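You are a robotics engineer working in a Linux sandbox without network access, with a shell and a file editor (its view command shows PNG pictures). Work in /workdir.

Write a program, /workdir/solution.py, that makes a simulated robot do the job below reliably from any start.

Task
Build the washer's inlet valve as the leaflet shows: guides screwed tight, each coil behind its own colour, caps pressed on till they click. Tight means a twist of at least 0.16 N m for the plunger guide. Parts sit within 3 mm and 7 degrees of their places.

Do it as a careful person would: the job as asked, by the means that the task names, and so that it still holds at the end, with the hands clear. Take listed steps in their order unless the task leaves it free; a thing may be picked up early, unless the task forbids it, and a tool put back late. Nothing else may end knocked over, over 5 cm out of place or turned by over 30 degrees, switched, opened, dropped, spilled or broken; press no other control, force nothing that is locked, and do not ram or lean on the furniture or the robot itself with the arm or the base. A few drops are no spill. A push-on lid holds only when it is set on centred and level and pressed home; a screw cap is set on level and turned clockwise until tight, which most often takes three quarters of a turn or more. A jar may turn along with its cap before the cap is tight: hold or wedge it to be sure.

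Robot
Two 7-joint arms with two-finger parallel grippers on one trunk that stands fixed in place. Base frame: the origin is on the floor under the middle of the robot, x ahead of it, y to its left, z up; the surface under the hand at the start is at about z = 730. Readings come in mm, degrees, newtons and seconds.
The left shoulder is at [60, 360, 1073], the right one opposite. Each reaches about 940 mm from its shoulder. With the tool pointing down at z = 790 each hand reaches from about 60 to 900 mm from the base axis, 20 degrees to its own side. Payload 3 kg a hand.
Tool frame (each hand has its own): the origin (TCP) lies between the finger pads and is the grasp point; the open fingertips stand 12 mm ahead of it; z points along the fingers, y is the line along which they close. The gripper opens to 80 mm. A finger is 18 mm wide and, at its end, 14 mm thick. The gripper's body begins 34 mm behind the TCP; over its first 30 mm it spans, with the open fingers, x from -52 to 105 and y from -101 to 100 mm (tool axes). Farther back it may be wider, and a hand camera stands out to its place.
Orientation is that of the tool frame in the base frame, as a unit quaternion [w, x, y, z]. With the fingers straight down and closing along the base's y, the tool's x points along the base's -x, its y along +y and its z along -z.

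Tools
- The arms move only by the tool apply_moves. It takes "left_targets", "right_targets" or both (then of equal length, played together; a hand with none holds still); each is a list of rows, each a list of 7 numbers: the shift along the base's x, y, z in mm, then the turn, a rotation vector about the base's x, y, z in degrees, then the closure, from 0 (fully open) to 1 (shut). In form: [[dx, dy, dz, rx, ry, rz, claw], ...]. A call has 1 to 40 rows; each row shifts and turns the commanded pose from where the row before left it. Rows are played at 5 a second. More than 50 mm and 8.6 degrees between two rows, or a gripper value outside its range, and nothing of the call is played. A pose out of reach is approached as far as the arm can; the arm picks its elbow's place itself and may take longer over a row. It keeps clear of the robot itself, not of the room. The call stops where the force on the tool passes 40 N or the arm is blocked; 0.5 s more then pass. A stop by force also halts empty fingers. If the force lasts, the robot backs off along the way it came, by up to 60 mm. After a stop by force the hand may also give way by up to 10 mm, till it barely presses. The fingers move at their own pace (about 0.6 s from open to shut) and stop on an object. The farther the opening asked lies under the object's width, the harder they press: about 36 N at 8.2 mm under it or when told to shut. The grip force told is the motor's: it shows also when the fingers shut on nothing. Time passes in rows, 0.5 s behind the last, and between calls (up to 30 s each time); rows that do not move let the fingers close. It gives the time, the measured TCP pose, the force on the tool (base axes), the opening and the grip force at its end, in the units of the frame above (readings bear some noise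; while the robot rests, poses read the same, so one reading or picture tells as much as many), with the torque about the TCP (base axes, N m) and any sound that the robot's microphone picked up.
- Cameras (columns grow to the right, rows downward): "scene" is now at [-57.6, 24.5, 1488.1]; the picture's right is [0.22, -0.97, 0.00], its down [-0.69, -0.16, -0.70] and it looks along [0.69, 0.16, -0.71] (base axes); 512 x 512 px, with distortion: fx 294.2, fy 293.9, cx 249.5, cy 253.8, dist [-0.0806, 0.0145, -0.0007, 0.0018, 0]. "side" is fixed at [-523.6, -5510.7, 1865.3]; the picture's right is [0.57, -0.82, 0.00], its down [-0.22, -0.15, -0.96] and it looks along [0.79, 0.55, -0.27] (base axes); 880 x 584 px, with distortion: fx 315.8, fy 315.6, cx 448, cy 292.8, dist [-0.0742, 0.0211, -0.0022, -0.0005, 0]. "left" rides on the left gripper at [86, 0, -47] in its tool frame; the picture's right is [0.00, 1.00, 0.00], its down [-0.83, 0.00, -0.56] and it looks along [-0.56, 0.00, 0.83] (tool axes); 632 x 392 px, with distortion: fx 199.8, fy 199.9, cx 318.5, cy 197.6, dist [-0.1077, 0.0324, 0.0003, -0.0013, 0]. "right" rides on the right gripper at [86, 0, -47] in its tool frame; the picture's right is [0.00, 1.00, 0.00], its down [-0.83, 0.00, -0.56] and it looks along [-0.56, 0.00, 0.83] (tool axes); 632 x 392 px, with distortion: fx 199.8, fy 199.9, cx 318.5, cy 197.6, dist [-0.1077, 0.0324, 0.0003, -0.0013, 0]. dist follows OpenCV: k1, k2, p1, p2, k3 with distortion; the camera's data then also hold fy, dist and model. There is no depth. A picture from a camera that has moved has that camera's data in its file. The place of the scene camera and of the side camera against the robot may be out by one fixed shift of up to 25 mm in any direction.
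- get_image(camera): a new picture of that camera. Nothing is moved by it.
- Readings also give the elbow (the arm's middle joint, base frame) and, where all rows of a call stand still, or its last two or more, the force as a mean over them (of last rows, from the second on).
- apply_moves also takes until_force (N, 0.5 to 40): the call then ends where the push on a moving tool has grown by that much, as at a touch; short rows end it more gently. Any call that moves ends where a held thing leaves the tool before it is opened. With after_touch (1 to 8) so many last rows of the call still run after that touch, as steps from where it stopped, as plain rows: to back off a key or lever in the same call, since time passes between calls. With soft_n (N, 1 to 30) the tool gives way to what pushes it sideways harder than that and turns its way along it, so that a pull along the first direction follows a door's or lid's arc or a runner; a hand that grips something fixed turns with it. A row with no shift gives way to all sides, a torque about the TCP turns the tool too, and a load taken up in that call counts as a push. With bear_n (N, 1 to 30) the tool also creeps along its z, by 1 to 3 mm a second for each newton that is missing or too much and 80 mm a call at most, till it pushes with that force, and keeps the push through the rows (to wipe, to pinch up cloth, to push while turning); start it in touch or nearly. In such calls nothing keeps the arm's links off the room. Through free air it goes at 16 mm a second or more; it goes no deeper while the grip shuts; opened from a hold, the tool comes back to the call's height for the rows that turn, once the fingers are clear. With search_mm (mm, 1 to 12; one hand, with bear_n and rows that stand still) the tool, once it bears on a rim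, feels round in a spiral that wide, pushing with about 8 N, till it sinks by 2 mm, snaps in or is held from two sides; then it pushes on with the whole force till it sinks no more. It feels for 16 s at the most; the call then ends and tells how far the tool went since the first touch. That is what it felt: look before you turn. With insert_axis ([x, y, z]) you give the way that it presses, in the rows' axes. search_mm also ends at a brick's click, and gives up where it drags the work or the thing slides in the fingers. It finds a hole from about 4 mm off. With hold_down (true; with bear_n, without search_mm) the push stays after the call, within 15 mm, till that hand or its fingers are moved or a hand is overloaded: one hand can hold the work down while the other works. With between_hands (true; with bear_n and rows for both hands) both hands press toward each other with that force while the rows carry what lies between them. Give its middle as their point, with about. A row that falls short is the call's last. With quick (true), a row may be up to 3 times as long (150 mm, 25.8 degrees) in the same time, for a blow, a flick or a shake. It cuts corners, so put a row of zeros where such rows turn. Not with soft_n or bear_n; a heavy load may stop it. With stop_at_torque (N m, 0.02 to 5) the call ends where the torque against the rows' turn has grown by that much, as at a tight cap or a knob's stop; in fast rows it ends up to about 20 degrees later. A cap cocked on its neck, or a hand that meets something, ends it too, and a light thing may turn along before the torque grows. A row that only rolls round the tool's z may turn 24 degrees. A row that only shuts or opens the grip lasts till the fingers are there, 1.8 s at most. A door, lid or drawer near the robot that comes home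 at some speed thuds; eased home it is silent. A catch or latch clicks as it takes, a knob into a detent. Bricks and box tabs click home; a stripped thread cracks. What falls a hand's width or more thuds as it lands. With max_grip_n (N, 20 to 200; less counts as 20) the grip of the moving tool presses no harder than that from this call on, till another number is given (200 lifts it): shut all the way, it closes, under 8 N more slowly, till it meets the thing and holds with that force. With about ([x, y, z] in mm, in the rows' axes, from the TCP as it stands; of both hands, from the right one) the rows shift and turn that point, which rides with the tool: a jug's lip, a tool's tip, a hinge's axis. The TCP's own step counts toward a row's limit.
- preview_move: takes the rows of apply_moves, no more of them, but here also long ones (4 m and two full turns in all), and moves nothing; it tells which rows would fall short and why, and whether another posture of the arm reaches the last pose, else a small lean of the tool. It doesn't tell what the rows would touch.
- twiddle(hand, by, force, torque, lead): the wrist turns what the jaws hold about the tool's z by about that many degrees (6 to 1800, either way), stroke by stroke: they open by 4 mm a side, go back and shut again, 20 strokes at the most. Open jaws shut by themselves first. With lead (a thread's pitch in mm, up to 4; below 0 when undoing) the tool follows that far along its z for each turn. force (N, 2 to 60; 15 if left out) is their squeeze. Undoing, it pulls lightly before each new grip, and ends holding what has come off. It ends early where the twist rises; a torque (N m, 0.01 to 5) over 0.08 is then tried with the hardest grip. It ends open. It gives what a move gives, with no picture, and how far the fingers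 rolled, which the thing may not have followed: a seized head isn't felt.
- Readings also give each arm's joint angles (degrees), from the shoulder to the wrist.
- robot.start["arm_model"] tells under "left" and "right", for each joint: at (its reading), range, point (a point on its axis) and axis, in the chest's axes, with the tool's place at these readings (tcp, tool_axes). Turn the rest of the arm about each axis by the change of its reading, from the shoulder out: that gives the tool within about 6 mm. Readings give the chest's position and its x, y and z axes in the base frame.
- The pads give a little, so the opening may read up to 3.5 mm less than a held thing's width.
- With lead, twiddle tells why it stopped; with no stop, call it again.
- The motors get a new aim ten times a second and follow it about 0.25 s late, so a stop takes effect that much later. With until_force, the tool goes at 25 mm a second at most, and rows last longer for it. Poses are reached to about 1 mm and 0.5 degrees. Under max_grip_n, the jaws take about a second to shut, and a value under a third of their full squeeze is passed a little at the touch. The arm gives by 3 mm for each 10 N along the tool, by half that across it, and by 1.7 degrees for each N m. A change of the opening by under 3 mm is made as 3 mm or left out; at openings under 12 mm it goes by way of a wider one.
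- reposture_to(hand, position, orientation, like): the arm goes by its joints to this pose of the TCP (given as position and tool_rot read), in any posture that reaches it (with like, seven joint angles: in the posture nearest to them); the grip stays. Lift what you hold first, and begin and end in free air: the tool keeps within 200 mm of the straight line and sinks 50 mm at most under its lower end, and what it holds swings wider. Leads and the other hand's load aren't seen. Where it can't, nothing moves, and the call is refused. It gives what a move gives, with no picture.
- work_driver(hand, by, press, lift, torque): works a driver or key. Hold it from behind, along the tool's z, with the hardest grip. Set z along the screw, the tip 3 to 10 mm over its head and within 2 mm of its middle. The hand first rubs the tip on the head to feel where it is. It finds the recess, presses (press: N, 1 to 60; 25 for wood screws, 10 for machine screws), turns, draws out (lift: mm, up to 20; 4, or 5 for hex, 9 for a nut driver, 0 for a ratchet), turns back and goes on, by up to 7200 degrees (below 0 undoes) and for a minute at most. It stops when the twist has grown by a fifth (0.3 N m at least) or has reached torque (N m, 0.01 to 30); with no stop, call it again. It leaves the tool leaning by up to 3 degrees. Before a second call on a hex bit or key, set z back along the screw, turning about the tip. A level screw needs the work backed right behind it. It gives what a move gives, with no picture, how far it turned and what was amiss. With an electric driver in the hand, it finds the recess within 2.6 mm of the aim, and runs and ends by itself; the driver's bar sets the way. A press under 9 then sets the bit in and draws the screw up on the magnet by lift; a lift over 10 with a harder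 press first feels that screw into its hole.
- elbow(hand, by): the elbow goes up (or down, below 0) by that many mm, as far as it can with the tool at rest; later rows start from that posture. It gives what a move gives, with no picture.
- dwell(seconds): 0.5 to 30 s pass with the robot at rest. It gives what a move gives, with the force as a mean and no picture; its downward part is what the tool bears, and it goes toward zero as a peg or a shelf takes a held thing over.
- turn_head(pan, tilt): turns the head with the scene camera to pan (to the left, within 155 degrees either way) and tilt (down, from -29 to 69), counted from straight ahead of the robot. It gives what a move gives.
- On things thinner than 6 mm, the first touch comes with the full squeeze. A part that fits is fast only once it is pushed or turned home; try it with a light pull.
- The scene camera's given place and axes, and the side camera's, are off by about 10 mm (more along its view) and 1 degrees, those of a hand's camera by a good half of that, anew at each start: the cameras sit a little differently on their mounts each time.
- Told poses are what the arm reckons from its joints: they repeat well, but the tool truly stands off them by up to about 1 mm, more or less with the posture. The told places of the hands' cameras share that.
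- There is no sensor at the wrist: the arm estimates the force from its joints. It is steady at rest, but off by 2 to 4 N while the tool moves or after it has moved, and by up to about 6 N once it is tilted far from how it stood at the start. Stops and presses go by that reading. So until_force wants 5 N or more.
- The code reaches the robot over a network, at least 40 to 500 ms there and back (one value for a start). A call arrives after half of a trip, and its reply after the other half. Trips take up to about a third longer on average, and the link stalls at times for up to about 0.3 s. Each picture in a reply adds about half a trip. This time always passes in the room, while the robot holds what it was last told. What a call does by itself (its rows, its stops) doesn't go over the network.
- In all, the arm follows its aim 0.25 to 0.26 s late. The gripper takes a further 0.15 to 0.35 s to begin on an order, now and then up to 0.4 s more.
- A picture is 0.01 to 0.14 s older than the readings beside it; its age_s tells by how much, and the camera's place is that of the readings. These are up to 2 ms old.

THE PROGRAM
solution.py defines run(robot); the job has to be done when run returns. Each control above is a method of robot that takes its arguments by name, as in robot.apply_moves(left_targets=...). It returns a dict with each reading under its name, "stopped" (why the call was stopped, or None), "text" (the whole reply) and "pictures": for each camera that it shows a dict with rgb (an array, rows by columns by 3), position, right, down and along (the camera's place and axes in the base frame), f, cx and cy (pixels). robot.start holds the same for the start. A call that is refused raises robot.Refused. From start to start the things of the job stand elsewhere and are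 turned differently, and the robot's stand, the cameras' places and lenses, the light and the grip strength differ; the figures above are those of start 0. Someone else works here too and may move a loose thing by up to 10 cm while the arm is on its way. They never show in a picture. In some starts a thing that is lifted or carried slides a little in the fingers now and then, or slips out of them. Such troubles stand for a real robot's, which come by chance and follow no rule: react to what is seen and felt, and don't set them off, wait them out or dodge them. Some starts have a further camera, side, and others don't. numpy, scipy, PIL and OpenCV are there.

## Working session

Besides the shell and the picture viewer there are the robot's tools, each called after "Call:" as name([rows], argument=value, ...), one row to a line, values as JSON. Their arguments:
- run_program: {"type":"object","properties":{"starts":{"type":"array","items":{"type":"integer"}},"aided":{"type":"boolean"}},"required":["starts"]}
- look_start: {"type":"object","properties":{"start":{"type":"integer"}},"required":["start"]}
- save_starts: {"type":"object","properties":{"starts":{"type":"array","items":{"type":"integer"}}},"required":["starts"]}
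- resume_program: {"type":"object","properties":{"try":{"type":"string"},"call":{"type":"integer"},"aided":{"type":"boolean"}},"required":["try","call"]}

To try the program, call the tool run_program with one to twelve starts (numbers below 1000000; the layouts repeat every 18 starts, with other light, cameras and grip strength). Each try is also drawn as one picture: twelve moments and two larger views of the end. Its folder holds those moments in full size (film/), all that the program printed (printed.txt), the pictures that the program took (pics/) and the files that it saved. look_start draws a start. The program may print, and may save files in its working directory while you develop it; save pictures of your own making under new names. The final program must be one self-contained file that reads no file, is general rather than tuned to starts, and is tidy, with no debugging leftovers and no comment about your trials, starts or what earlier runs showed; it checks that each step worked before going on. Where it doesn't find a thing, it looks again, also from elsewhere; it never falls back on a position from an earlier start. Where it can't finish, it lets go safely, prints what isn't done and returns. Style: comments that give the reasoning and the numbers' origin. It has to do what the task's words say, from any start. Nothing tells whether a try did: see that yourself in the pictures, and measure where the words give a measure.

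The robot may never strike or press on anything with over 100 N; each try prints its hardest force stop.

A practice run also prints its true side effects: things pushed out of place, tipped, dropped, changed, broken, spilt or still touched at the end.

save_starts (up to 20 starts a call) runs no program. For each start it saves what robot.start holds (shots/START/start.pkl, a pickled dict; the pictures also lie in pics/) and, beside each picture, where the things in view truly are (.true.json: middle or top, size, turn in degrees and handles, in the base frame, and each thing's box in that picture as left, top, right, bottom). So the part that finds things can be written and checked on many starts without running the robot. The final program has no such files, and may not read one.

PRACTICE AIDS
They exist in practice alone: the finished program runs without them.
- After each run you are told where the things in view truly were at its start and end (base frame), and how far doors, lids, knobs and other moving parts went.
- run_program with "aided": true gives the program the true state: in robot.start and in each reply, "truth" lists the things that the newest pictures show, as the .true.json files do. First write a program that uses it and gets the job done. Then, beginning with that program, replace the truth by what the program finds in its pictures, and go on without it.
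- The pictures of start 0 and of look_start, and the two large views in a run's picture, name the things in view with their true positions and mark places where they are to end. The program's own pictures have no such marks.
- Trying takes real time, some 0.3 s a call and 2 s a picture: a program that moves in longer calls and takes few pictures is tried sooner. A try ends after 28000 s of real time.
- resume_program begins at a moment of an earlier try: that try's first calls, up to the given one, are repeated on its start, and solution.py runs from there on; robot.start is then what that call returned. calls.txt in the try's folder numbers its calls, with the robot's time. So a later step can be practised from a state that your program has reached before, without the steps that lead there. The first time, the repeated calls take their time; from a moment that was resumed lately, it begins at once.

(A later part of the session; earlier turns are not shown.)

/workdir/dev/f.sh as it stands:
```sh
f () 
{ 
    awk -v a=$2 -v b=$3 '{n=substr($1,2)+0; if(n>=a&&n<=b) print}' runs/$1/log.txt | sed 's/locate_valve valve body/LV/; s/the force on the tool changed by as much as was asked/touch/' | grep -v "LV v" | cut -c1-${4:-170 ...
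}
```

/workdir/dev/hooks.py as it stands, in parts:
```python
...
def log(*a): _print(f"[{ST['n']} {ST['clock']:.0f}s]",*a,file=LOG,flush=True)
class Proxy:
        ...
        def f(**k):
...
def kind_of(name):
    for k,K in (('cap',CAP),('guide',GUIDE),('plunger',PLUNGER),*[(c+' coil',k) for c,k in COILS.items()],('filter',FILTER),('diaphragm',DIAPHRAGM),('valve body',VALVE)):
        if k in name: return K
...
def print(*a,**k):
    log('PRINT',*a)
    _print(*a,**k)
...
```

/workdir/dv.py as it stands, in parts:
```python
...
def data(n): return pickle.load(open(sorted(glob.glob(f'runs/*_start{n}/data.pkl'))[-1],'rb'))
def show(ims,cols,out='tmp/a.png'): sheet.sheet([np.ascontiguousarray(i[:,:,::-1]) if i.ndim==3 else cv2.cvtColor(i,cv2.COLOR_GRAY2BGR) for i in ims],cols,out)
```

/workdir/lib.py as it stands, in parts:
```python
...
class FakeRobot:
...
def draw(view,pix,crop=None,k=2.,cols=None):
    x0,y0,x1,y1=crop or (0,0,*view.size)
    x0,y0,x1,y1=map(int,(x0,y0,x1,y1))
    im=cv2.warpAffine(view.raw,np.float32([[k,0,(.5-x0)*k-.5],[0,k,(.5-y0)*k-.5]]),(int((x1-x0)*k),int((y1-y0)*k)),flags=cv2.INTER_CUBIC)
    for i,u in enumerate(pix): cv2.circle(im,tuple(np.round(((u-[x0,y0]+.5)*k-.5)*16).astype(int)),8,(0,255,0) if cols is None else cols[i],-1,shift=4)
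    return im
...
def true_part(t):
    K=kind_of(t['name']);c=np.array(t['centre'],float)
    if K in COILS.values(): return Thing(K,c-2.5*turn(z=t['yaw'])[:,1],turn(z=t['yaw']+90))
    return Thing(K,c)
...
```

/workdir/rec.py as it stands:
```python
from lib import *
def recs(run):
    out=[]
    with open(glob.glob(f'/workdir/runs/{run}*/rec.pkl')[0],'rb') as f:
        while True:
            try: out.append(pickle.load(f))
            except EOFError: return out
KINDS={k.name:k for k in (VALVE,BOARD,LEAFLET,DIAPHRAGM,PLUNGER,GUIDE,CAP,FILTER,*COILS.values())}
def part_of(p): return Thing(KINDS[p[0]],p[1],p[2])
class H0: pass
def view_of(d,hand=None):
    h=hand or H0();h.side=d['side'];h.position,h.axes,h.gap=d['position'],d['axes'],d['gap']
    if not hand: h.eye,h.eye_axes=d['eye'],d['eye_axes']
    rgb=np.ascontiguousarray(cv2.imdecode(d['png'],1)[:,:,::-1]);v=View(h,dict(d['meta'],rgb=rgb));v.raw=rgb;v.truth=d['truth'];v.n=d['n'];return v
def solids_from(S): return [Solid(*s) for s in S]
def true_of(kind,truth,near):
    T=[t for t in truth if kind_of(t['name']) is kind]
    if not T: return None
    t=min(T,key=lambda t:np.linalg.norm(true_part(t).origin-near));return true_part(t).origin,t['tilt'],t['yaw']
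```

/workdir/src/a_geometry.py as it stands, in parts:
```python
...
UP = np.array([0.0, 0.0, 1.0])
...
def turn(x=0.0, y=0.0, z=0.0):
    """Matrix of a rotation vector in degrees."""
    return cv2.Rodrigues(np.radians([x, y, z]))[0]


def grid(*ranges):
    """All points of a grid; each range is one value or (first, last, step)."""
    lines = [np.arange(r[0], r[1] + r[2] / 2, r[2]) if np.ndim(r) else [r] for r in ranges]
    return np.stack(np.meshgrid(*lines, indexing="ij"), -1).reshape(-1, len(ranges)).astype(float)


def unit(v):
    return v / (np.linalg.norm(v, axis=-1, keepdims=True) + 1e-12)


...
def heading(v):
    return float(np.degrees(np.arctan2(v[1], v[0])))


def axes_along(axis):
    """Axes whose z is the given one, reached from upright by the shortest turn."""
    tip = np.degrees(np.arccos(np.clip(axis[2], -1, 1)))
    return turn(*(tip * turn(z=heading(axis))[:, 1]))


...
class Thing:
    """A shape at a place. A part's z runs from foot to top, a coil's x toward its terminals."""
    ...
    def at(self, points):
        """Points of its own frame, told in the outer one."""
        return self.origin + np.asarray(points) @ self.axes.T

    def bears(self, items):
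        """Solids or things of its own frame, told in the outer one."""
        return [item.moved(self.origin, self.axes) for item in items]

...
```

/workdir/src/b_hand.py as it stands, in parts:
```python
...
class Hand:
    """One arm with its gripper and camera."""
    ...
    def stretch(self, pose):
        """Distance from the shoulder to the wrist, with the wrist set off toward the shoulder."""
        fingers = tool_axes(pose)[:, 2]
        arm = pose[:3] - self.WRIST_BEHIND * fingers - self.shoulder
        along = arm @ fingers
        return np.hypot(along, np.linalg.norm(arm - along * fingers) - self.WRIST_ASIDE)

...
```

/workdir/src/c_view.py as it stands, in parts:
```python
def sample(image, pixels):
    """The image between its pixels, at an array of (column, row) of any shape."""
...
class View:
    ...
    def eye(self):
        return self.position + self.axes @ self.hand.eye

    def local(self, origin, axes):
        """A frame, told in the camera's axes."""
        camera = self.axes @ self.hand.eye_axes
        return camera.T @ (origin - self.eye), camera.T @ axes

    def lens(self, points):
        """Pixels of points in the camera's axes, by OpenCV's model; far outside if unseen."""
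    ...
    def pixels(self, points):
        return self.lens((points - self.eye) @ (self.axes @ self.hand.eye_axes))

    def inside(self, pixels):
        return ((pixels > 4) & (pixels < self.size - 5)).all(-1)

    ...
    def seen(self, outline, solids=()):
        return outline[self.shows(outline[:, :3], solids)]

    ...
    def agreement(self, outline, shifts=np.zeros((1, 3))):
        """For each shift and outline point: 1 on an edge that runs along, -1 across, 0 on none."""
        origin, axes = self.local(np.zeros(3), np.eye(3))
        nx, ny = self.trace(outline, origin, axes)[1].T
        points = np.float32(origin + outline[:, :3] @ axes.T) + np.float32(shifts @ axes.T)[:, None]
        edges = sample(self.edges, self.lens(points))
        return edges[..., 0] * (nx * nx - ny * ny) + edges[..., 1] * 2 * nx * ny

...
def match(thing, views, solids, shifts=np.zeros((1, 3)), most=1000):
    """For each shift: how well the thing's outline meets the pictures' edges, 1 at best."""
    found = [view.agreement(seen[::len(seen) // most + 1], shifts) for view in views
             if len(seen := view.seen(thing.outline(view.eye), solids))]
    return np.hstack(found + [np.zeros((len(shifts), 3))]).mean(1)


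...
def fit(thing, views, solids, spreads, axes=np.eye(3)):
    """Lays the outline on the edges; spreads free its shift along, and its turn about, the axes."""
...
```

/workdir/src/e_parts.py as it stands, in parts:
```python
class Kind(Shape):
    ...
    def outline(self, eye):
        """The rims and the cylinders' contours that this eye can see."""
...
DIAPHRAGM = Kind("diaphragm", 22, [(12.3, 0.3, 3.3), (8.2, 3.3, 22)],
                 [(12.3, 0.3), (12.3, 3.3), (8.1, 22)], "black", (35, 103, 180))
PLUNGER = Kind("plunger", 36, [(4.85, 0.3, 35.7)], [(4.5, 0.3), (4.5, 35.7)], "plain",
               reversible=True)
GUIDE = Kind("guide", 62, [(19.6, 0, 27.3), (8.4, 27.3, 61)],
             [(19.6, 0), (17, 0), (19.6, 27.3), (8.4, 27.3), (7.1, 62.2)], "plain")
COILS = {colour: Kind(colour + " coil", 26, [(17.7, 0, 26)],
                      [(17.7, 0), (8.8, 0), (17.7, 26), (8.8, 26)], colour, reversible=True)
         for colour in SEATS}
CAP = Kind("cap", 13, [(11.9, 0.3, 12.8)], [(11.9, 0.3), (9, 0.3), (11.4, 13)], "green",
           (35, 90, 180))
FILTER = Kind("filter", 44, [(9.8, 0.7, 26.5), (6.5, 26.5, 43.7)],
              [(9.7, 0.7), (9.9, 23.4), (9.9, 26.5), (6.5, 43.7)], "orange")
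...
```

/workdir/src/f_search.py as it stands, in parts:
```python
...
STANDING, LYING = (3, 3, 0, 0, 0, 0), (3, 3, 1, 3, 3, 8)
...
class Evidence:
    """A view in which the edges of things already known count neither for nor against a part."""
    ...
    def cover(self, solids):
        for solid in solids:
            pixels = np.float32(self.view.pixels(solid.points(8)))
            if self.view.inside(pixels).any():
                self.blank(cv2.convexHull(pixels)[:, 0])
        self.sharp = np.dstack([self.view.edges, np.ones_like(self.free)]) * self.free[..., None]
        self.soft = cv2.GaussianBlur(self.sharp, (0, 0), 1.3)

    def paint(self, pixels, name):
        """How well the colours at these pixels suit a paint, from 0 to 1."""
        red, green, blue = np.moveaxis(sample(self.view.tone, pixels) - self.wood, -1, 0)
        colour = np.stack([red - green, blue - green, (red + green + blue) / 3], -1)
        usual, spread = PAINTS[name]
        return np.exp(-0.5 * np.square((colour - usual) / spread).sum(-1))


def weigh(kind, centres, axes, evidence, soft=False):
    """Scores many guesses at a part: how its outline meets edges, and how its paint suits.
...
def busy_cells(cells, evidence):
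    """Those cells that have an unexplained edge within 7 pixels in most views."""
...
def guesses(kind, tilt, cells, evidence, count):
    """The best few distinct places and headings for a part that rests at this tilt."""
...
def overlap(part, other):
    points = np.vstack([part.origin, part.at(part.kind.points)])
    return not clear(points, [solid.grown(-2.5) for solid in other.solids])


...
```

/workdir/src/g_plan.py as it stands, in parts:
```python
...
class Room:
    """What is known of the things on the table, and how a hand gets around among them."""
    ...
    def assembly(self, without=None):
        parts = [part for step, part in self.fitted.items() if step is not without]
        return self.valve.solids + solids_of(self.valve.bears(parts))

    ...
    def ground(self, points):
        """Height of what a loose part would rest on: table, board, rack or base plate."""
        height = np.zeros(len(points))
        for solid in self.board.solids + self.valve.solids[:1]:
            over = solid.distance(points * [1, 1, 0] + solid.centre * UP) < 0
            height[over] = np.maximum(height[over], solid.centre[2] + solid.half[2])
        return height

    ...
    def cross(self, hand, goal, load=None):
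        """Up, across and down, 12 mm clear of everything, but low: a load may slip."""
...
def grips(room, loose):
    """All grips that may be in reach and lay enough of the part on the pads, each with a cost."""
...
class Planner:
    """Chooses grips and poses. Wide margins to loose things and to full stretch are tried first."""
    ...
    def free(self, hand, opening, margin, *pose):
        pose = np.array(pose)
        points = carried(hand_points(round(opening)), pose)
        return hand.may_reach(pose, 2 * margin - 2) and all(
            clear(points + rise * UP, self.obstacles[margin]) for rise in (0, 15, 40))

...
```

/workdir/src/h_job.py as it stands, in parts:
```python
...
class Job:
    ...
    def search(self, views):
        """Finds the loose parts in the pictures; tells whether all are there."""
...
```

```bash
cd /workdir && . dev/f.sh; f 022_start38 570 596 200; echo; f 022_start45 596 617 200; sed -n '/^5[89][0-9] /p' runs/022_start38/moves.txt | cut -c1-150; grep -h "gauge filter" runs/020*/log.txt
```

```text
[573 1394s]   check_hold_true_[-0.4_-0.6_-0.8] filter v1 sc 0.50 moved [0.  0.  0.7] 0.0 err [-0.5  0.5 -0.1] tilt 0/1 head -120/94
[579 1406s]   gauge filter v1 sc 0.73 moved [-0.2  0.2  4.4] 1.4 err [-1.1 -0.6  0.1] tilt 1/1 head -90/94
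[581 1416s]    r repos {'hand': 'right', 'position': [560.0, -570.0, 950.0], 'orientation': [0, 0, 1, 0], 'like': [-20, 10, -2, 125, 1, 45, -23]} z 950.1 gap 27.1 F [-0.1, -1.9, -1.1] M [0.26, 0.02, -
[585 1425s]   gauge filter v2 sc 0.64 moved [0.2 0.2 3.2] 1.3 err [-0.7 -0.5 -1.1] tilt 1/1 head -90/94
[586 1425s] stroke left [-72.   0.] [-72.   0.] 1s
[589 1435s]    l apply {'until_force': 15} z 810.7 gap 0.8 F [-0.3, -0.6, -0.6] M [-0.14, 0.0, -0.1] STOP  15 touch 
[592 1437s]   gauge filter v1 sc 0.51 moved [ 0.4  0.1 -1.2] 1.7 err [-0.8  0.5  0.7] tilt 2/2 head -90/94
[596 1448s]    l repos {'hand': 'left', 'position': [560.0, 570.0, 950.0], 'orientation': [0, 0, 1, 0], 'like': [-20, 10, -2, 125, 1, 45, -23]} z 950.4 gap 39.9 F [0.1, -0.3, -2.8] M [0.02, 0.09, -0.0
[596 1448s] end

[600 1331s]   check_hold_true_[_0.2_-0.1_-0.8] filter v1 sc 0.41 moved [0.  0.  0.7] 0.0 err [ 0.2  0.1 -0.1] tilt 0/1 head -75/26
[602 1336s]    r apply {'until_force': 6} z 812.7 gap 12.2 F [0.3, 2.1, -2.5] M [-0.17, -0.14, 0.15] STOP  15 touch 
[607 1344s]   gauge filter v1 sc 0.65 moved [ 0.1 -0.3  3.8] 0.3 err [-0.1  0.3 -1.5] tilt 0/0 head -90/26
[608 1344s] stroke right [72.  0.] [72.  0.] 1s
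[611 1354s]    r apply {'until_force': 15} z 810.0 gap 0.0 F [0.1, -0.6, 0.6] M [-0.03, 0.05, -0.02] STOP  16 touch 
[614 1357s]   gauge filter v1 sc 0.54 moved [ 0.2 -0.  -1.9] 1.0 err [-0.1 -0.  -0.3] tilt 1/0 head -90/26
[617 1364s] end
580 1413.0 r 27 {} [559.9, -570.1, 950.1] 27.1 [0.6, -0.5, 0.2] [0.06, 0.15, -0.06] [-78.7, 14.8, 56.8, 127.0, -17.5, 45.9, -10.5]
581 1415.5 r 0 {'hand': 'right', 'position': [560.0, -570.0, 950.0], 'orientation': [0, 0, 1, 0], 'like': [-20, 10, -2, 125, 1, 45, -23]} [559.9, -569
582 1420.7 l 22 {} [609.7, 91.1, 862.3] 47.2 [-1.4, -0.1, -1.1] [0.09, -0.02, -0.05] [-8.2, 33.3, 35.8, 112.5, -27.7, 42.9, 60.5]
584 1425.1 l 17 {} [591.7, 53.0, 861.7] 47.2 [-0.2, 0.0, -1.6] [0.09, 0.1, -0.14] [-17.3, 41.7, 51.0, 110.5, -42.8, 49.3, -16.7]
587 1429.2 l 6 {} [581.7, 82.1, 831.5] 12.2 [0.2, -0.2, -1.9] [-0.02, 0.15, -0.16] [-19.6, 42.1, 49.2, 115.0, -46.0, 45.1, -14.6]
588 1430.9 l 5 {'until_force': 10} [581.2, 81.6, 817.6] 0.8 [0.4, -1.2, 0.2] [0.07, 0.19, -0.13] [-18.4, 43.4, 47.6, 114.7, -47.3, 43.9, -13.9]
589 1434.7 l 26 {'until_force': 15} [582.7, 80.8, 810.7] 0.8 [-0.3, -0.6, -0.6] [-0.14, 0.0, -0.1] [-17.6, 44.1, 46.7, 114.2, -47.8, 43.4, -13.7]
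590 1435.8 l 2 {} [581.8, 81.5, 822.0] 0.0 [0.1, -1.4, -3.8] [0.05, 0.09, -0.1] [-18.4, 42.8, 47.7, 114.8, -46.7, 44.0, -14.3]
591 1437.4 l 2 {} [580.6, 81.9, 846.2] 39.9 [-0.8, -0.1, -1.4] [0.02, 0.05, -0.23] [-20.3, 40.0, 50.2, 115.6, -44.0, 45.6, -15.8]
593 1439.1 l 3 {} [580.6, 81.9, 846.2] 39.9 [-0.9, -0.2, -1.3] [0.03, 0.06, -0.22] [-20.3, 40.0, 50.2, 115.6, -44.0, 45.6, -15.8]
594 1440.4 l 3 {} [579.6, 82.5, 895.8] 39.9 [0.1, -0.6, -2.3] [0.03, 0.22, -0.13] [-24.1, 34.6, 55.3, 116.5, -38.3, 49.2, -19.0]
595 1445.3 l 21 {} [559.1, 570.7, 949.1] 39.9 [0.3, -1.1, -2.2] [0.09, 0.0, -0.2] [-74.8, 13.5, 52.5, 127.2, -14.7, 45.4, -12.8]
596 1447.7 l 0 {'hand': 'left', 'position': [560.0, 570.0, 950.0], 'orientation': [0, 0, 1, 0], 'like': [-20, 10, -2, 125, 1, 45, -23]} [560.1, 570.3,
[588 1288s]   gauge filter v1 sc 0.57 moved [0.1 0.2 1. ] 1.1 err [-0.3 -0.3  1.6] tilt 1/1 head -88/-22
[590 1258s]   gauge filter v1 sc 0.59 moved [ 0.  -0.1  1.4] 0.4 err [0.5 1.2 0.4] tilt 0/1 head -91/178
[551 1154s]   gauge filter v1 sc 0.47 moved [ 0.  -0.2 -0.1] 0.6 err [ 0.6 -0.6 -0.3] tilt 1/0 head -90/-86
```

```bash
cd /workdir && . dev/f.sh; f 022_start46 320 473 170 | grep -v "^\S* \S*      [a-fh-z]"
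```

```text
[320 746s] plan guide [-101.2  284.9   31. ] 1s left [0. 0.] -> [-15.   0.] lv 23 c 19.0 skew 0 play 14
[324 756s]   take guide v2 sc 0.61 moved [-0.  -0.2  0.8] 0.0 err [-0.2 -0.2  1.1] tilt 0/0 head -90/-90
[328 766s]    l apply {} z 904.0 gap 0.0 F [-0.9, 0.3, 0.4] M [0.05, -0.01, -0.17] STOP  13 the held thing left the tool 
[328 766s] PRINT guide at the yellow seat: the left hand was stopped on its way
[355 809s] search 8 fitted 8 views 12 6s valve [691.   80.1 740.4] 0.06 leaflet [164. -50.  -7.] 6.0
[355 809s]      guide [-245.3   55.3   10.1] 0.36 tilt 86 err [-172.4   18.4  -15.5] tilt 86/109 head 0/-47
[360 832s] search 8 fitted 8 views 14 8s valve [691.   80.1 740.4] 0.06 leaflet [164. -50.  -7.] 6.0
[360 832s]      guide [-246.3  193.1   10.4] 0.36 tilt 88 err [-173.3  156.2  -15.2] tilt 88/109 head 0/-47
[364 849s] search 8 fitted 8 views 16 9s valve [691.   80.1 740.4] 0.06 leaflet [164. -50.  -7.] 6.0
[364 849s]      guide [-243.9  278.6   10.6] 0.35 tilt 88 err [-170.9  241.7  -15. ] tilt 88/109 head -3/-47
[372 876s]   inspect guide v2 sc 0.34 moved [ 1.3 -2.4  0.3] 3.0 err [-169.6  239.3  -14.8] tilt 87/109 head -0/-47
[374 876s] plan guide [-242.6  276.2   10.9] 1s left [-0.3 48. ] -> [-15.  -38.8] lv 18 c 21.5 skew 0 play 14
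[378 885s]   take guide v2 sc 0.27 moved [ 4.7 -3.5 -0.4] 0.0 err [-164.9  235.8  -15.1] tilt 87/109 head -0/-47
[381 891s] PRINT guide at the yellow seat: the jaws didn't close on the guide
[408 934s] search 8 fitted 8 views 12 7s valve [691.   79.9 740.2] 0.01 leaflet [163.  -50.1  -7. ] 6.0
[408 934s]      guide [-246.1  201.8   10.5] 0.33 tilt 87 err [-173.   164.9  -15.1] tilt 87/109 head 0/-47
[413 957s] search 8 fitted 8 views 14 8s valve [691.   79.9 740.2] 0.01 leaflet [163.  -50.1  -7. ] 6.0
[413 957s]      guide [-242.8  329.7    9.6] 0.39 tilt 85 err [-169.7  292.8  -16. ] tilt 85/109 head -1/-47
[417 974s] search 8 fitted 8 views 16 9s valve [691.   79.9 740.2] 0.01 leaflet [163.  -50.1  -7. ] 6.0
[417 974s]      guide [-245.   -45.2    8.7] 0.30 tilt 86 err [-172.1  -82.1  -16.9] tilt 86/109 head 0/-47
[425 1001s]   inspect guide v2 sc 0.13 moved [7.3 0.9 0.2] 1.0 err [-164.8  -81.2  -16.7] tilt 85/109 head -0/-47
[425 1001s] PRINT guide at the yellow seat: the guide isn't where it was
[441 1028s]    l repos {'hand': 'left', 'position': [560.0, 570.0, 950.0], 'orientation': [0, 0, 1, 0], 'like': [-20, 10, -2, 125, 1, 45, -23]} z 950.0 gap 80.0 F [-2.3, 
[453 1047s] search 8 fitted 8 views 12 7s valve [691.2  80.4 739.6] 0.03 leaflet [163.  -50.1  -7. ] 6.0
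[453 1047s]      guide [-245.9   70.5    9.9] 0.36 tilt 87 err [-173.    33.6  -15.7] tilt 87/109 head -1/-47
[458 1071s] search 8 fitted 8 views 14 8s valve [691.2  80.4 739.6] 0.03 leaflet [163.  -50.1  -7. ] 6.0
[458 1071s]      guide [-246.6  204.7   10. ] 0.37 tilt 88 err [-173.6  167.9  -15.6] tilt 88/109 head 0/-47
[462 1088s] search 8 fitted 8 views 16 10s valve [691.2  80.4 739.6] 0.03 leaflet [163.  -50.1  -7. ] 6.0
[462 1088s]      guide [-243.3  331.9    8.7] 0.34 tilt 87 err [-170.2  295.   -16.9] tilt 87/109 head -1/-47
[470 1117s]   inspect guide v2 sc 0.19 moved [1.5 0.3 0.3] 7.2 err [-168.7  295.3  -16.7] tilt 88/109 head 6/-47
[470 1117s] PRINT guide at the yellow seat: the guide isn't where it was
[473 1123s] end
```

```bash
cd /workdir && cat > tmp/low.py <<'E'
import glob,re,sys
for d in sorted(sum([glob.glob(f'runs/{r}*') for r in sys.argv[1:]],[])):
    for l in open(d+'/log.txt'):
        m=re.match(r'\[(\d+) \d+s\]      (.*?) \[(.*?)\] (\S+) tilt (\d+) err \[(.*?)\] tilt \d+/(\d+)',l)
        if m:
            e=sum(float(x)**2 for x in m[6].split())**.5
            if float(m[4])<.5 or e>4: print(d[9:],m[1],m[2][:4],[round(float(x)) for x in m[3].split()],m[4],'tilt',m[5],m[7],'err',round(e))
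E
python3 tmp/low.py 020 022 | awk '{printf "%s%s", $0, (NR%2?"   ||   ":"\n")}' | cut -c1-200
```

```text
start36 170 filt [-234, -34, 21] 0.48 tilt 0 0 err 1   ||   start38 34 filt [-187, -358, 0] 0.47 tilt 89 90 err 1
start38 34 plun [-12, 290, 18] 0.49 tilt 0 0 err 1   ||   start38 34 plun [-223, -13, 18] 0.42 tilt 0 0 err 0
start38 43 plun [-223, -13, 18] 0.45 tilt 0 0 err 0   ||   start38 315 filt [-187, -358, -1] 0.47 tilt 89 90 err 1
start40 34 guid [2, 178, 21] 0.47 tilt 91 90 err 1   ||   start40 34 filt [-218, -353, 0] 0.48 tilt 89 90 err 1
start40 44 diap [-15, 340, 6] 0.45 tilt 36 42 err 1   ||   start40 171 filt [-218, -353, 0] 0.46 tilt 90 90 err 1
start40 171 guid [-246, 305, 11] 0.37 tilt 87 0 err 148   ||   start40 180 guid [-246, 13, 10] 0.33 tilt 86 109 err 288
start40 184 guid [-246, 121, 10] 0.35 tilt 87 0 err 220   ||   start40 225 filt [-218, -354, 0] 0.47 tilt 89 90 err 1
start40 225 guid [-246, 170, 10] 0.35 tilt 87 0 err 186   ||   start40 235 guid [-161, -612, 9] 0.32 tilt 90 109 err 773
start40 240 guid [-246, 247, 10] 0.31 tilt 88 0 err 152   ||   start40 389 filt [-218, -353, 0] 0.48 tilt 89 90 err 1
start40 389 guid [-245, 53, 8] 0.36 tilt 87 90 err 248   ||   start40 394 filt [-218, -353, 0] 0.48 tilt 89 90 err 1
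start40 394 guid [-246, 152, 10] 0.35 tilt 87 90 err 191   ||   start40 398 filt [-218, -353, 0] 0.48 tilt 89 90 err 1
start40 398 guid [-244, 247, 10] 0.37 tilt 87 90 err 174   ||   start40 503 filt [-218, -353, 0] 0.47 tilt 89 90 err 1
start40 503 guid [-246, 214, 10] 0.38 tilt 87 109 err 268   ||   start40 512 guid [-244, 304, 9] 0.36 tilt 88 109 err 303
start40 516 guid [-160, -612, 9] 0.33 tilt 90 0 err 635   ||   start40 553 filt [-218, -353, 0] 0.45 tilt 90 90 err 1
start40 553 guid [-246, 160, 10] 0.37 tilt 87 109 err 259   ||   start40 563 guid [-247, 240, 10] 0.37 tilt 87 109 err 277
start40 567 guid [-244, 331, 10] 0.36 tilt 88 109 err 318   ||   start40 609 filt [-218, -354, -1] 0.47 tilt 89 90 err 1
start40 609 guid [-246, 301, 9] 0.36 tilt 88 109 err 303   ||   start40 618 guid [-245, 55, 9] 0.33 tilt 86 0 err 250
start40 622 guid [-160, -612, 9] 0.32 tilt 90 0 err 635   ||   start45 34 plun [119, 48, -6] 0.37 tilt 87 90 err 1
start46 34 plun [-48, 344, 8] 0.48 tilt 0 0 err 1   ||   start46 34 plun [125, -74, -6] 0.42 tilt 89 90 err 1
start46 38 plun [-48, 344, 8] 0.48 tilt 0 0 err 1   ||   start46 38 plun [125, -73, -6] 0.40 tilt 89 90 err 1
start46 154 plun [-86, -68, 14] 0.31 tilt 91 0 err 118   ||   start46 158 plun [125, -74, -6] 0.41 tilt 89 90 err 1
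start46 162 plun [124, -74, -6] 0.42 tilt 89 90 err 1   ||   start46 355 guid [-245, 55, 10] 0.36 tilt 86 109 err 174
start46 360 guid [-246, 193, 10] 0.36 tilt 88 109 err 234   ||   start46 364 guid [-244, 279, 11] 0.35 tilt 88 109 err 296
start46 408 guid [-246, 202, 10] 0.33 tilt 87 109 err 239   ||   start46 413 guid [-243, 330, 10] 0.39 tilt 85 109 err 339
start46 417 guid [-245, -45, 9] 0.30 tilt 86 109 err 191   ||   start46 453 guid [-246, 70, 10] 0.36 tilt 87 109 err 177
start46 458 guid [-247, 205, 10] 0.37 tilt 88 109 err 242   ||   start46 462 guid [-243, 332, 9] 0.34 tilt 87 109 err 341
start51 304 guid [-119, 236, 21] 0.48 tilt 90 90 err 1   ||   start54 34 guid [-82, 269, 20] 0.49 tilt 91 90 err 1
start54 34 plun [-75, 348, -5] 0.45 tilt 88 90 err 3   ||   start54 39 guid [-82, 269, 21] 0.49 tilt 91 90 err 1
start54 39 plun [-75, 348, -5] 0.40 tilt 88 90 err 2   ||   start54 242 filt [-234, -34, 22] 0.49 tilt 0 0 err 1
start54 543 filt [-234, -34, 22] 0.47 tilt 0 0 err 1   ||   start54 652 filt [-234, -34, 22] 0.48 tilt 0 0 err 1
```

```bash
cd /workdir && cat > tmp/v1.py <<'E'
from rec import *
R=[r for r in recs('022_start46') if r['what']=='search' and r['n']==360][0]
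V=[view_of(d) for d in R['views']]
g=[part_of(p) for p in R['loose'] if p[0]=='guide'][0]
ims=[draw(v,v.pixels(g.outline(v.eye)[::2,:3]),None,1.2) for v in (V[0],V[1],V[2],V[12])]
show(ims,2)
E
python3 tmp/v1.py
```

```text
(no output)
```

View /workdir/tmp/a.png

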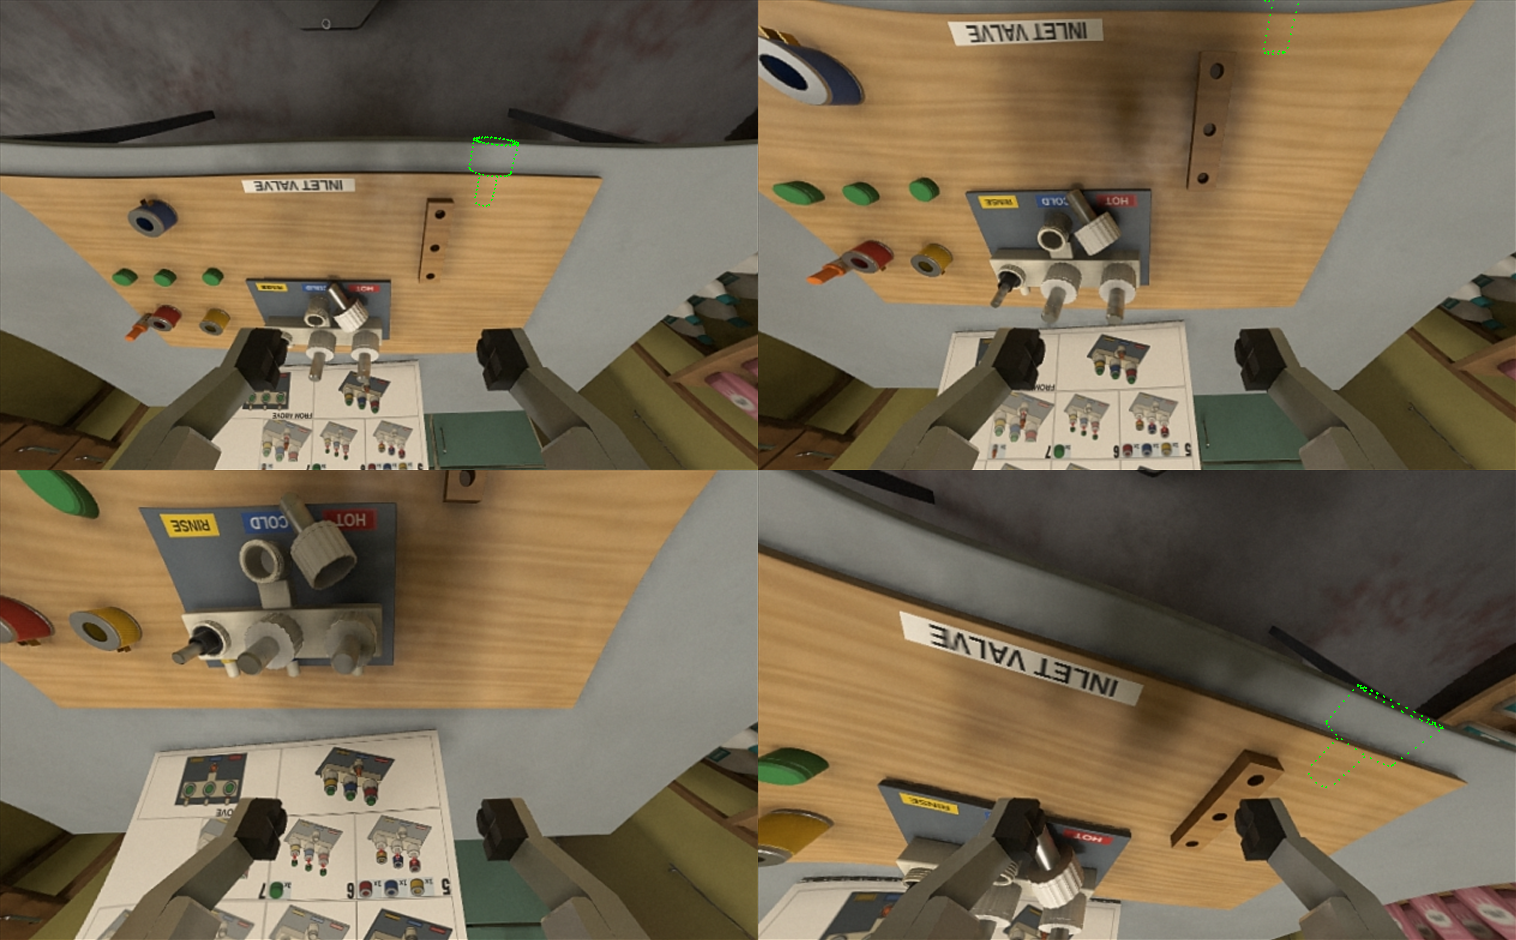

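```bash
cd /workdir && cat > tmp/cand.py <<'E'
"""true and false candidates with features, from recorded searches"""
from rec import *
GUIDE.tilts=(90,108.5);FILTER.tilts=(90,101)
def room_of(r):
    room=Room(part_of(r['valve']),[]);room.board=part_of(r['board']);room.leaflet=part_of(r['leaflet']);room.fitted={i:part_of(p) for i,p in enumerate(r['fitted'])};return room
def loose_truth(V,room):
    T=[]
    for v in V[::-1]:
        for t in v.truth:
            K=kind_of(t['name'])
            if not K: continue
            c=true_part(t).origin
            if any(k is K and np.linalg.norm(c-c2)<12 for k,c2,_ in T): continue
            if any(f.kind is K and np.linalg.norm(f.origin-c)<9 for f in room.valve.bears(room.fitted.values())): continue
            T.append((K,c,t['tilt']))
    return T
def feats(part,evidence):
    """per view: weight, outline(36,6), agreement(36), free(36), paint, coated"""
    kind=part.kind;out=[]
    radius, low, high = kind.cylinders[0 if kind is GUIDE else -1]
    side = np.float32([(radius * np.cos(a), radius * np.sin(a), low + h * (high - low)) for a in (-0.6, 0.6) for h in (0.3, 0.6)])
    for e in evidence:
        origin, camera = e.view.local(np.zeros(3), np.eye(3))
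        m = np.float32(origin + part.origin @ camera.T);d=np.linalg.norm(m)
        if not(e.view.inside(e.view.lens(m)) and d<420): continue
        up,sight=np.float32(part.axis@camera.T),-unit(m);rise=np.clip(sight@up,-1,1);toward=unit(sight-rise*up);fr=np.stack([toward,np.cross(up,toward),up])
        o=kind.outlines[int(15.5+np.arcsin(rise)*30/np.pi)];pts=m+o[:,:3]@fr;px=e.view.lens(pts)
        ax,ay=unit(e.view.lens(pts+o[:,3:]@fr)-px).T;f=sample(e.sharp,px)
        p2=e.view.lens(m+side@fr)
        out.append(dict(d=d,o=o,dirs=np.c_[ax,ay],a=f[:,0]*(ay*ay-ax*ax)-f[:,1]*2*ax*ay,free=f[:,2],paint=e.paint(p2,kind.paint),coat=sample(e.soft,p2)[:,2]*(1-rise**2),tone=sample(e.view.tone,p2)-e.wood))
    return out
def process(r):
    room=room_of(r);V=[view_of(d) for d in r['views']];T=loose_truth(V,room)
    ev=[Evidence(v,room) for v in V];known=room.board.solids+room.assembly();out=[];trues=[]
    def fitted(part): return fit(part,[v for v in V if np.linalg.norm(v.eye-part.origin)<380],known,LYING if 1<part.tilt<179 else STANDING)
    for K,c,tilt in T:
        if tilt<3 or tilt>177: tilt=round(tilt/180)*180
        if K.reversible and tilt==180: tilt=0
        axes=np.array([turn(z=h)@turn(y=tilt)@UP for h in (range(0,360,5) if tilt%180 else [0])])
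        s=weigh(K,np.tile(c,(len(axes),1)),axes,ev);p=fitted(Thing(K,c,axes_along(axes[s.argmax()])))
        trues.append(p)
    for p in trues: out.append((1,p.kind.name,(p.origin-room.board.origin)@room.board.axes,p.tilt,feats(p,ev)))
    for p in trues:
        for e in ev: e.cover(p.solids)
    cells=room.board.at(grid((-268,280,3),(-650,650,3),0));cells[:,2]=room.ground(cells);cells=busy_cells(cells,ev)
    for K in (DIAPHRAGM,PLUNGER,GUIDE,COILS['yellow'],COILS['blue'],COILS['red'],CAP,FILTER):
        for tilt in (0,)+K.tilts:
            for p in guesses(K,tilt,cells,ev,3):
                p=fitted(p)
                if not any(overlap(p,f) for f in trues): out.append((0,K.name,(p.origin-room.board.origin)@room.board.axes,p.tilt,feats(p,ev)))
    return out
if __name__=='__main__':
    k=int(sys.argv[1]);jobs=[]
    for run in sorted(glob.glob('runs/02[02]*'))[k::2]:
        R=[r for r in recs(run[5:]) if r['what']=='search'];use=[R[0]]+[r for r in R[1:] if len(r['views'])==12][:1]+[r for r in R[1:] if len(r['views'])>20][:1]
        for r in use:
            t=time.time();o=process(r);pickle.dump(o,open(f'tmp/cand_{run[5:]}_{r["n"]}.pkl','wb'));print(run,r['n'],len(o),round(time.time()-t),flush=True)
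E
export OMP_NUM_THREADS=1; (python3 tmp/cand.py 0 > tmp/o1 2>&1 &) ; timeout 570 python3 tmp/cand.py 1 > tmp/o2 2>&1; cat tmp/o1 tmp/o2
```

```text
runs/020_start36 34 50 59
runs/020_start36 170 41 41
runs/020_start43 34 54 55
runs/020_start43 158 44 36
runs/020_start43 674 43 77
runs/022_start38 34 45 49
runs/022_start38 315 45 29
runs/022_start44 34 49 55
runs/022_start44 290 42 32
runs/022_start44 601 51 83
runs/020_start37 34 51 53
runs/020_start37 424 43 35
runs/020_start48 34 58 61
runs/020_start48 352 42 36
runs/022_start40 34 47 66
runs/022_start40 171 40 34
runs/022_start40 49 59 86
runs/022_start45 34 48 57
runs/022_start45 311 42 34
runs/022_start50 34 52 64
runs/022_start50 290 43 38
```

```bash
cd /workdir && cat > tmp/slides.py <<'E'
import glob,re,sys,numpy as np
A=[]
for d in sorted(sum([glob.glob(f'runs/{r}*') for r in sys.argv[1:]],[])):
    for l in open(d+'/log.txt'):
        m=re.search(r'check_hold_true_\[(.*?)\] (.*?) v1 sc (\S+) moved \[(.*?)\].*tilt (\S+)',l)
        if m:
            t=np.array([float(x) for x in m[1].split('_') if x]);mv=[float(x) for x in m[4].split()];A.append(t)
            a,b=map(float,m[5].split('/'))
            if np.abs(t).max()>1.7 or np.abs(mv).max()>1.5 or abs(a-b)>2 or float(m[3])<.35: print(d[5:],l.split()[0],m[2],'true(tool)',t,'seen(base)',mv,'sc',m[3],'tilt',m[5])
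print(len(A),np.mean(A,0).round(2),np.std(A,0).round(2))
E
python3 tmp/slides.py 022; cat tmp/o1 tmp/o2 | wc -l; pgrep -f cand.py
```

```text
022_start38 [54 diaphragm true(tool) [-0.4 -0.4 -0.4] seen(base) [0.0, 0.0, 2.2] sc 0.57 tilt 0/0
022_start38 [71 diaphragm true(tool) [-0.5 -0.  -0.7] seen(base) [0.0, 0.0, 2.3] sc 0.57 tilt 0/0
022_start38 [127 diaphragm true(tool) [ 0.  -0.1 -0.5] seen(base) [0.0, 0.0, 2.4] sc 0.48 tilt 0/1
022_start40 [76 diaphragm true(tool) [-0.9  0.6  0.3] seen(base) [0.0, 0.0, 2.5] sc 0.47 tilt 0/1
022_start40 [294 plunger true(tool) [-0.5  0.2 -0.3] seen(base) [0.0, 0.0, 2.1] sc 0.61 tilt 0/0
022_start44 [46 diaphragm true(tool) [-0.  -0.3 -0.4] seen(base) [0.0, 0.0, 2.3] sc 0.58 tilt 0/0
022_start44 [63 diaphragm true(tool) [ 0.4 -0.1 -0.6] seen(base) [0.0, 0.0, 2.6] sc 0.57 tilt 0/0
022_start44 [81 diaphragm true(tool) [-0.2 -0.2  0.1] seen(base) [0.0, 0.0, 2.8] sc 0.51 tilt 0/0
022_start44 [115 plunger true(tool) [-1.2 -0.6 -1.1] seen(base) [0.0, 0.0, 1.8] sc 0.51 tilt 0/0
022_start44 [151 plunger true(tool) [ 0.2  0.3 -1.6] seen(base) [0.0, 0.0, 1.9] sc 0.50 tilt 0/0
022_start45 [50 diaphragm true(tool) [-0.1 -0.7  0.2] seen(base) [0.0, 0.0, 2.7] sc 0.57 tilt 0/0
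022_start45 [67 diaphragm true(tool) [ 0.7 -0.8  0.8] seen(base) [0.0, 0.0, 2.6] sc 0.58 tilt 0/0
022_start45 [84 diaphragm true(tool) [ 0.3 -1.6  0.8] seen(base) [0.0, 0.0, 2.8] sc 0.57 tilt 0/0
022_start45 [101 plunger true(tool) [-0.4 -0.9  0.3] seen(base) [0.0, 0.0, 1.8] sc 0.51 tilt 0/0
022_start45 [170 plunger true(tool) [-0.4 -1.5 -0.2] seen(base) [0.0, 0.0, 2.0] sc 0.50 tilt 0/180
022_start46 [50 diaphragm true(tool) [-0.2 -0.2 -0.3] seen(base) [0.0, 0.0, 2.4] sc 0.56 tilt 0/0
022_start46 [83 diaphragm true(tool) [0.5 0.3 0.4] seen(base) [0.0, 0.0, 1.8] sc 0.52 tilt 0/1
022_start46 [117 plunger true(tool) [-0.   0.2 -0.2] seen(base) [0.0, 0.0, 1.8] sc 0.66 tilt 0/0
022_start46 [211 plunger true(tool) [-0.6 -0.   0.3] seen(base) [0.0, 0.0, 1.3] sc 0.64 tilt 0/179
022_start50 [46 diaphragm true(tool) [ 0.  -0.3 -0.7] seen(base) [0.0, 0.0, 2.4] sc 0.52 tilt 0/0
022_start50 [63 diaphragm true(tool) [ 0.1  0.  -0.5] seen(base) [0.0, 0.0, 2.3] sc 0.54 tilt 0/1
022_start50 [150 plunger true(tool) [-1.4  1.2 -0.5] seen(base) [0.0, 0.0, 1.8] sc 0.58 tilt 0/0
022_start51 [62 diaphragm true(tool) [-0.2  0.1 -0.6] seen(base) [0.0, 0.0, 2.3] sc 0.51 tilt 0/0
022_start51 [117 diaphragm true(tool) [-0.2  1.3 -0.1] seen(base) [0.0, 0.0, 1.9] sc 0.53 tilt 1/0
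022_start51 [447 yellow coil true(tool) [ 0.3 -0.1 -1.3] seen(base) [0.0, 0.0, 2.2] sc 0.68 tilt 0/0
022_start54 [50 diaphragm true(tool) [-0.4 -0.4 -0. ] seen(base) [0.0, 0.0, 2.2] sc 0.53 tilt 0/0
022_start54 [67 diaphragm true(tool) [ 0.1 -0.9 -0.4] seen(base) [0.0, 0.0, 2.9] sc 0.53 tilt 0/0
022_start54 [85 diaphragm true(tool) [-0.5 -0.3 -0.8] seen(base) [0.0, 0.0, 2.8] sc 0.53 tilt 0/0
022_start54 [119 plunger true(tool) [ 0.2 -0.  -1.5] seen(base) [0.0, 0.0, 2.0] sc 0.56 tilt 0/0
98 [-0.11  0.01 -0.27] [0.45 0.53 0.51]
22
6655
```

```bash
cd /workdir && . dev/f.sh; f 022_start46 120 215 190 | grep -v "^\S* \S*      [a-oq-z]"; sleep 200; pgrep -f cand.py; ls tmp/cand_* | wc -l
```

```text
[123 260s]   gauge plunger v1 sc 0.64 moved [-0.1 -0.2  1.6] 0.2 err [-1.2  0.4  1.4] tilt 0/0 head -90/42
[127 267s]   inspect plunger v2 sc 0.36 moved [-0.6  0.3  0.7] 0.9 err [-1.  -0.2  0.6] tilt 90/90 head 149/58
[127 267s] plan plunger [124.1 -73.1  -4.8] 0s None
[127 267s] plan plunger [124.1 -73.1  -4.8] 7s None
[127 267s] PRINT plunger at the yellow seat: the plunger is out of reach
[154 318s] search 11 fitted 5 views 12 6s valve [691.   79.9 740.2] -0.07 leaflet [164. -50.  -7.] 6.0
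[154 318s]      plunger [-85.8 -67.7  14.1] 0.31 tilt 91 err [-87.  -66.7 -44.5] tilt 91/0 head 90/42
[158 337s] search 11 fitted 5 views 14 7s valve [691.   79.9 740.2] -0.07 leaflet [164. -50.  -7.] 6.0
[158 337s]      plunger [124.8 -73.6  -5.9] 0.41 tilt 89 err [-0.4 -0.7 -0.5] tilt 89/90 head 149/58
[162 354s] search 11 fitted 5 views 16 8s valve [691.   79.9 740.2] -0.07 leaflet [164. -50.  -7.] 6.0
[162 354s]      plunger [124.  -73.5  -5.6] 0.42 tilt 89 err [-1.2 -0.6 -0.3] tilt 89/90 head 151/58
[166 371s]   inspect plunger v2 sc 0.44 moved [ 1.3  0.8 -0.1] 1.6 err [ 0.1  0.2 -0.4] tilt 88/90 head 151/58
[166 371s] plan plunger [125.3 -72.7  -5.8] 1s None
[169 379s] plan plunger [125.3 -72.7  -5.8] 1s left [-209.   27.] -> [-135.    29.4] lv -6 c 8.0 skew 0 play 14
[173 390s]   take plunger v2 sc 0.52 moved [-0.  -0.6  0.1] 0.0 err [ 0.1 -0.4 -0.3] tilt 92/90 head -29/58
[185 417s]   inspect plunger v2 sc 0.54 moved [ 1.  -0.8  0. ] 3.2 err [0.8 0.3 0.2] tilt 93/90 head 44/135
[187 417s] plan plunger [-164.   -75.8    4.9] 1s left [-136.1   48. ] -> [-90.  -38.7] lv 15 c 9.0 skew 0 play 14
[191 426s]   take plunger v2 sc 0.55 moved [-1.6 -0.6  0.9] 0.0 err [-0.8 -0.3  1.1] tilt 87/90 head -136/135
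[197 442s]    l apply {'until_force': 6} z 773.9 gap 9.0 F [-1.6, 1.5, -0.1] M [-0.06, 0.09, -0.27] STOP  12 touch 
[202 446s] plan plunger [-165.  -75.   18.] 1s left [-29.9   0. ] -> [-30.   0.] lv 11 c 19.0 skew 0 play 14
[206 454s]   take plunger v2 sc 0.67 moved [0.  0.7 0.9] 0.0 err [-0.1  0.8  1.2] tilt 0/180 head 30/-147
[211 463s]   check_hold_true_[-0.6_-0.___0.3] plunger v1 sc 0.64 moved [0.  0.  1.3] 0.0 err [-0.5  0.3  1.5] tilt 0/179 head 30/-147
26
```

```bash
cd /workdir && cat > tmp/plan1.py <<'E'
from rec import *
from cand import room_of
R=recs('022_start46');S=[r for r in R if r['what']=='search' and r['n']==162][0]
room=room_of(S);d=data(0);room.hands=[Hand(FakeRobot(d['start']),s) for s in('left','right')]
room.loose=[p for p in map(part_of,S['loose']) if p.kind is not PLUNGER]
for n in (127,166):
    p=part_of([r for r in R if r['what']=='inspect' and r['n']==n][0]['seen']);print(p.origin,p.tilt,heading(p.axis))
    P=Planner(room,p);G=list(grips(room,p));print(len(G))
    for m,play in P.MARGINS:
        ok=[g for g,c in G if P.free(g.hand,g.span+play,m,*g.pose)]
        print(m,len(ok),[(g.hand.side[0],round(g.pose[3]),int(g.pose[4]),g.skew,round(g.level),g.contact,round(g.hand.stretch(g.pose))) for g in ok][:12])
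E
cd tmp && cp cand.py /tmp/cand.py; cd ..; PYTHONPATH=$PYTHONPATH:tmp python3 tmp/plan1.py; grep -n "chest position" -r runs/022_start46/*.txt | head -2
```

```text
[814.97   6.76 735.57] 90.25515728783735 148.67844431761154
1183
7 26 [('l', -196, 18, 15, 6, np.float64(13.5), 699), ('l', -196, 24, 15, 0, np.float64(11.0), 692), ('l', -196, 24, 15, -6, np.float64(11.0), 698), ('l', -196, 30, 15, -6, np.float64(9.5), 688), ('l', -181, 18, 30, 18, np.float64(7.5), 691), ('l', -181, 18, 30, 15, np.float64(10.5), 694), ('l', -181, 18, 30, 11, np.float64(13.5), 698), ('l', -181, 24, 30, 6, np.float64(11.0), 691), ('l', -181, 24, 30, 0, np.float64(11.0), 696), ('l', -181, 30, 30, -6, np.float64(9.5), 693), ('l', -196, 18, 15, -6, np.float64(13.5), 698), ('l', -196, 24, 15, 6, np.float64(11.0), 697)]
3 54 [('l', -196, 18, 15, 11, np.float64(13.5), 694), ('l', -196, 18, 15, 6, np.float64(13.5), 699), ('l', -196, 18, 15, 0, np.float64(14.0), 705), ('l', -196, 24, 15, 0, np.float64(11.0), 692), ('l', -196, 24, 15, -6, np.float64(11.0), 698), ('l', -196, 30, 15, -6, np.float64(9.5), 688), ('l', -181, 12, 30, 18, np.float64(11.5), 705), ('l', -181, 12, 30, 15, np.float64(14.5), 708), ('l', -181, 18, 30, 18, np.float64(7.5), 691), ('l', -181, 18, 30, 15, np.float64(10.5), 694), ('l', -181, 18, 30, 11, np.float64(13.5), 698), ('l', -181, 18, 30, 6, np.float64(14.0), 702)]
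1 65 [('l', -196, 18, 15, 11, np.float64(13.5), 694), ('l', -196, 18, 15, 6, np.float64(13.5), 699), ('l', -196, 18, 15, 0, np.float64(14.0), 705), ('l', -196, 18, 15, -6, np.float64(14.0), 710), ('l', -196, 24, 15, 0, np.float64(11.0), 692), ('l', -196, 24, 15, -6, np.float64(11.0), 698), ('l', -196, 30, 15, -6, np.float64(9.5), 688), ('l', -181, 12, 30, 18, np.float64(11.5), 705), ('l', -181, 12, 30, 15, np.float64(14.5), 708), ('l', -181, 12, 30, 11, np.float64(18.5), 712), ('l', -181, 18, 30, 18, np.float64(7.5), 691), ('l', -181, 18, 30, 15, np.float64(10.5), 694)]
[816.13   7.2  734.58] 87.61655879132924 151.03878348033084
1181
7 43 [('l', -209, 27, 0, 6, np.float64(8.0), 681), ('l', -209, 30, 0, 6, np.float64(7.5), 677), ('l', -209, 33, 0, 6, np.float64(7.0), 673), ('l', -209, 36, 0, 6, np.float64(7.0), 670), ('l', -209, 36, 0, 0, np.float64(6.0), 676), ('l', -209, 39, 0, 6, np.float64(6.5), 668), ('l', -209, 39, 0, 0, np.float64(6.0), 673), ('l', -194, 18, 15, 11, np.float64(11.5), 695), ('l', -194, 18, 15, 6, np.float64(11.0), 700), ('l', -194, 24, 15, 6, np.float64(8.5), 688), ('l', -194, 24, 15, 0, np.float64(8.0), 693), ('l', -194, 24, 15, -6, np.float64(7.5), 699)]
3 72 [('l', -209, 21, 0, 6, np.float64(9.0), 693), ('l', -209, 24, 0, 6, np.float64(8.5), 687), ('l', -209, 27, 0, 6, np.float64(8.0), 681), ('l', -209, 30, 0, 6, np.float64(7.5), 677), ('l', -209, 30, 0, 0, np.float64(7.0), 682), ('l', -209, 33, 0, 6, np.float64(7.0), 673), ('l', -209, 33, 0, 0, np.float64(6.0), 679), ('l', -209, 36, 0, 6, np.float64(7.0), 670), ('l', -209, 36, 0, 0, np.float64(6.0), 676), ('l', -209, 39, 0, 6, np.float64(6.5), 668), ('l', -209, 39, 0, 0, np.float64(6.0), 673), ('l', -194, 18, 15, 11, np.float64(11.5), 695)]
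1 95 [('l', -209, 18, 0, 6, np.float64(11.0), 699), ('l', -209, 21, 0, 6, np.float64(9.0), 693), ('l', -209, 24, 0, 6, np.float64(8.5), 687), ('l', -209, 24, 0, 0, np.float64(8.0), 692), ('l', -209, 27, 0, 6, np.float64(8.0), 681), ('l', -209, 27, 0, 0, np.float64(7.5), 687), ('l', -209, 30, 0, 6, np.float64(7.5), 677), ('l', -209, 30, 0, 0, np.float64(7.0), 682), ('l', -209, 33, 0, 6, np.float64(7.0), 673), ('l', -209, 33, 0, 0, np.float64(6.0), 679), ('l', -209, 33, 0, -6, np.float64(6.0), 684), ('l', -209, 36, 0, 6, np.float64(7.0), 670)]
```

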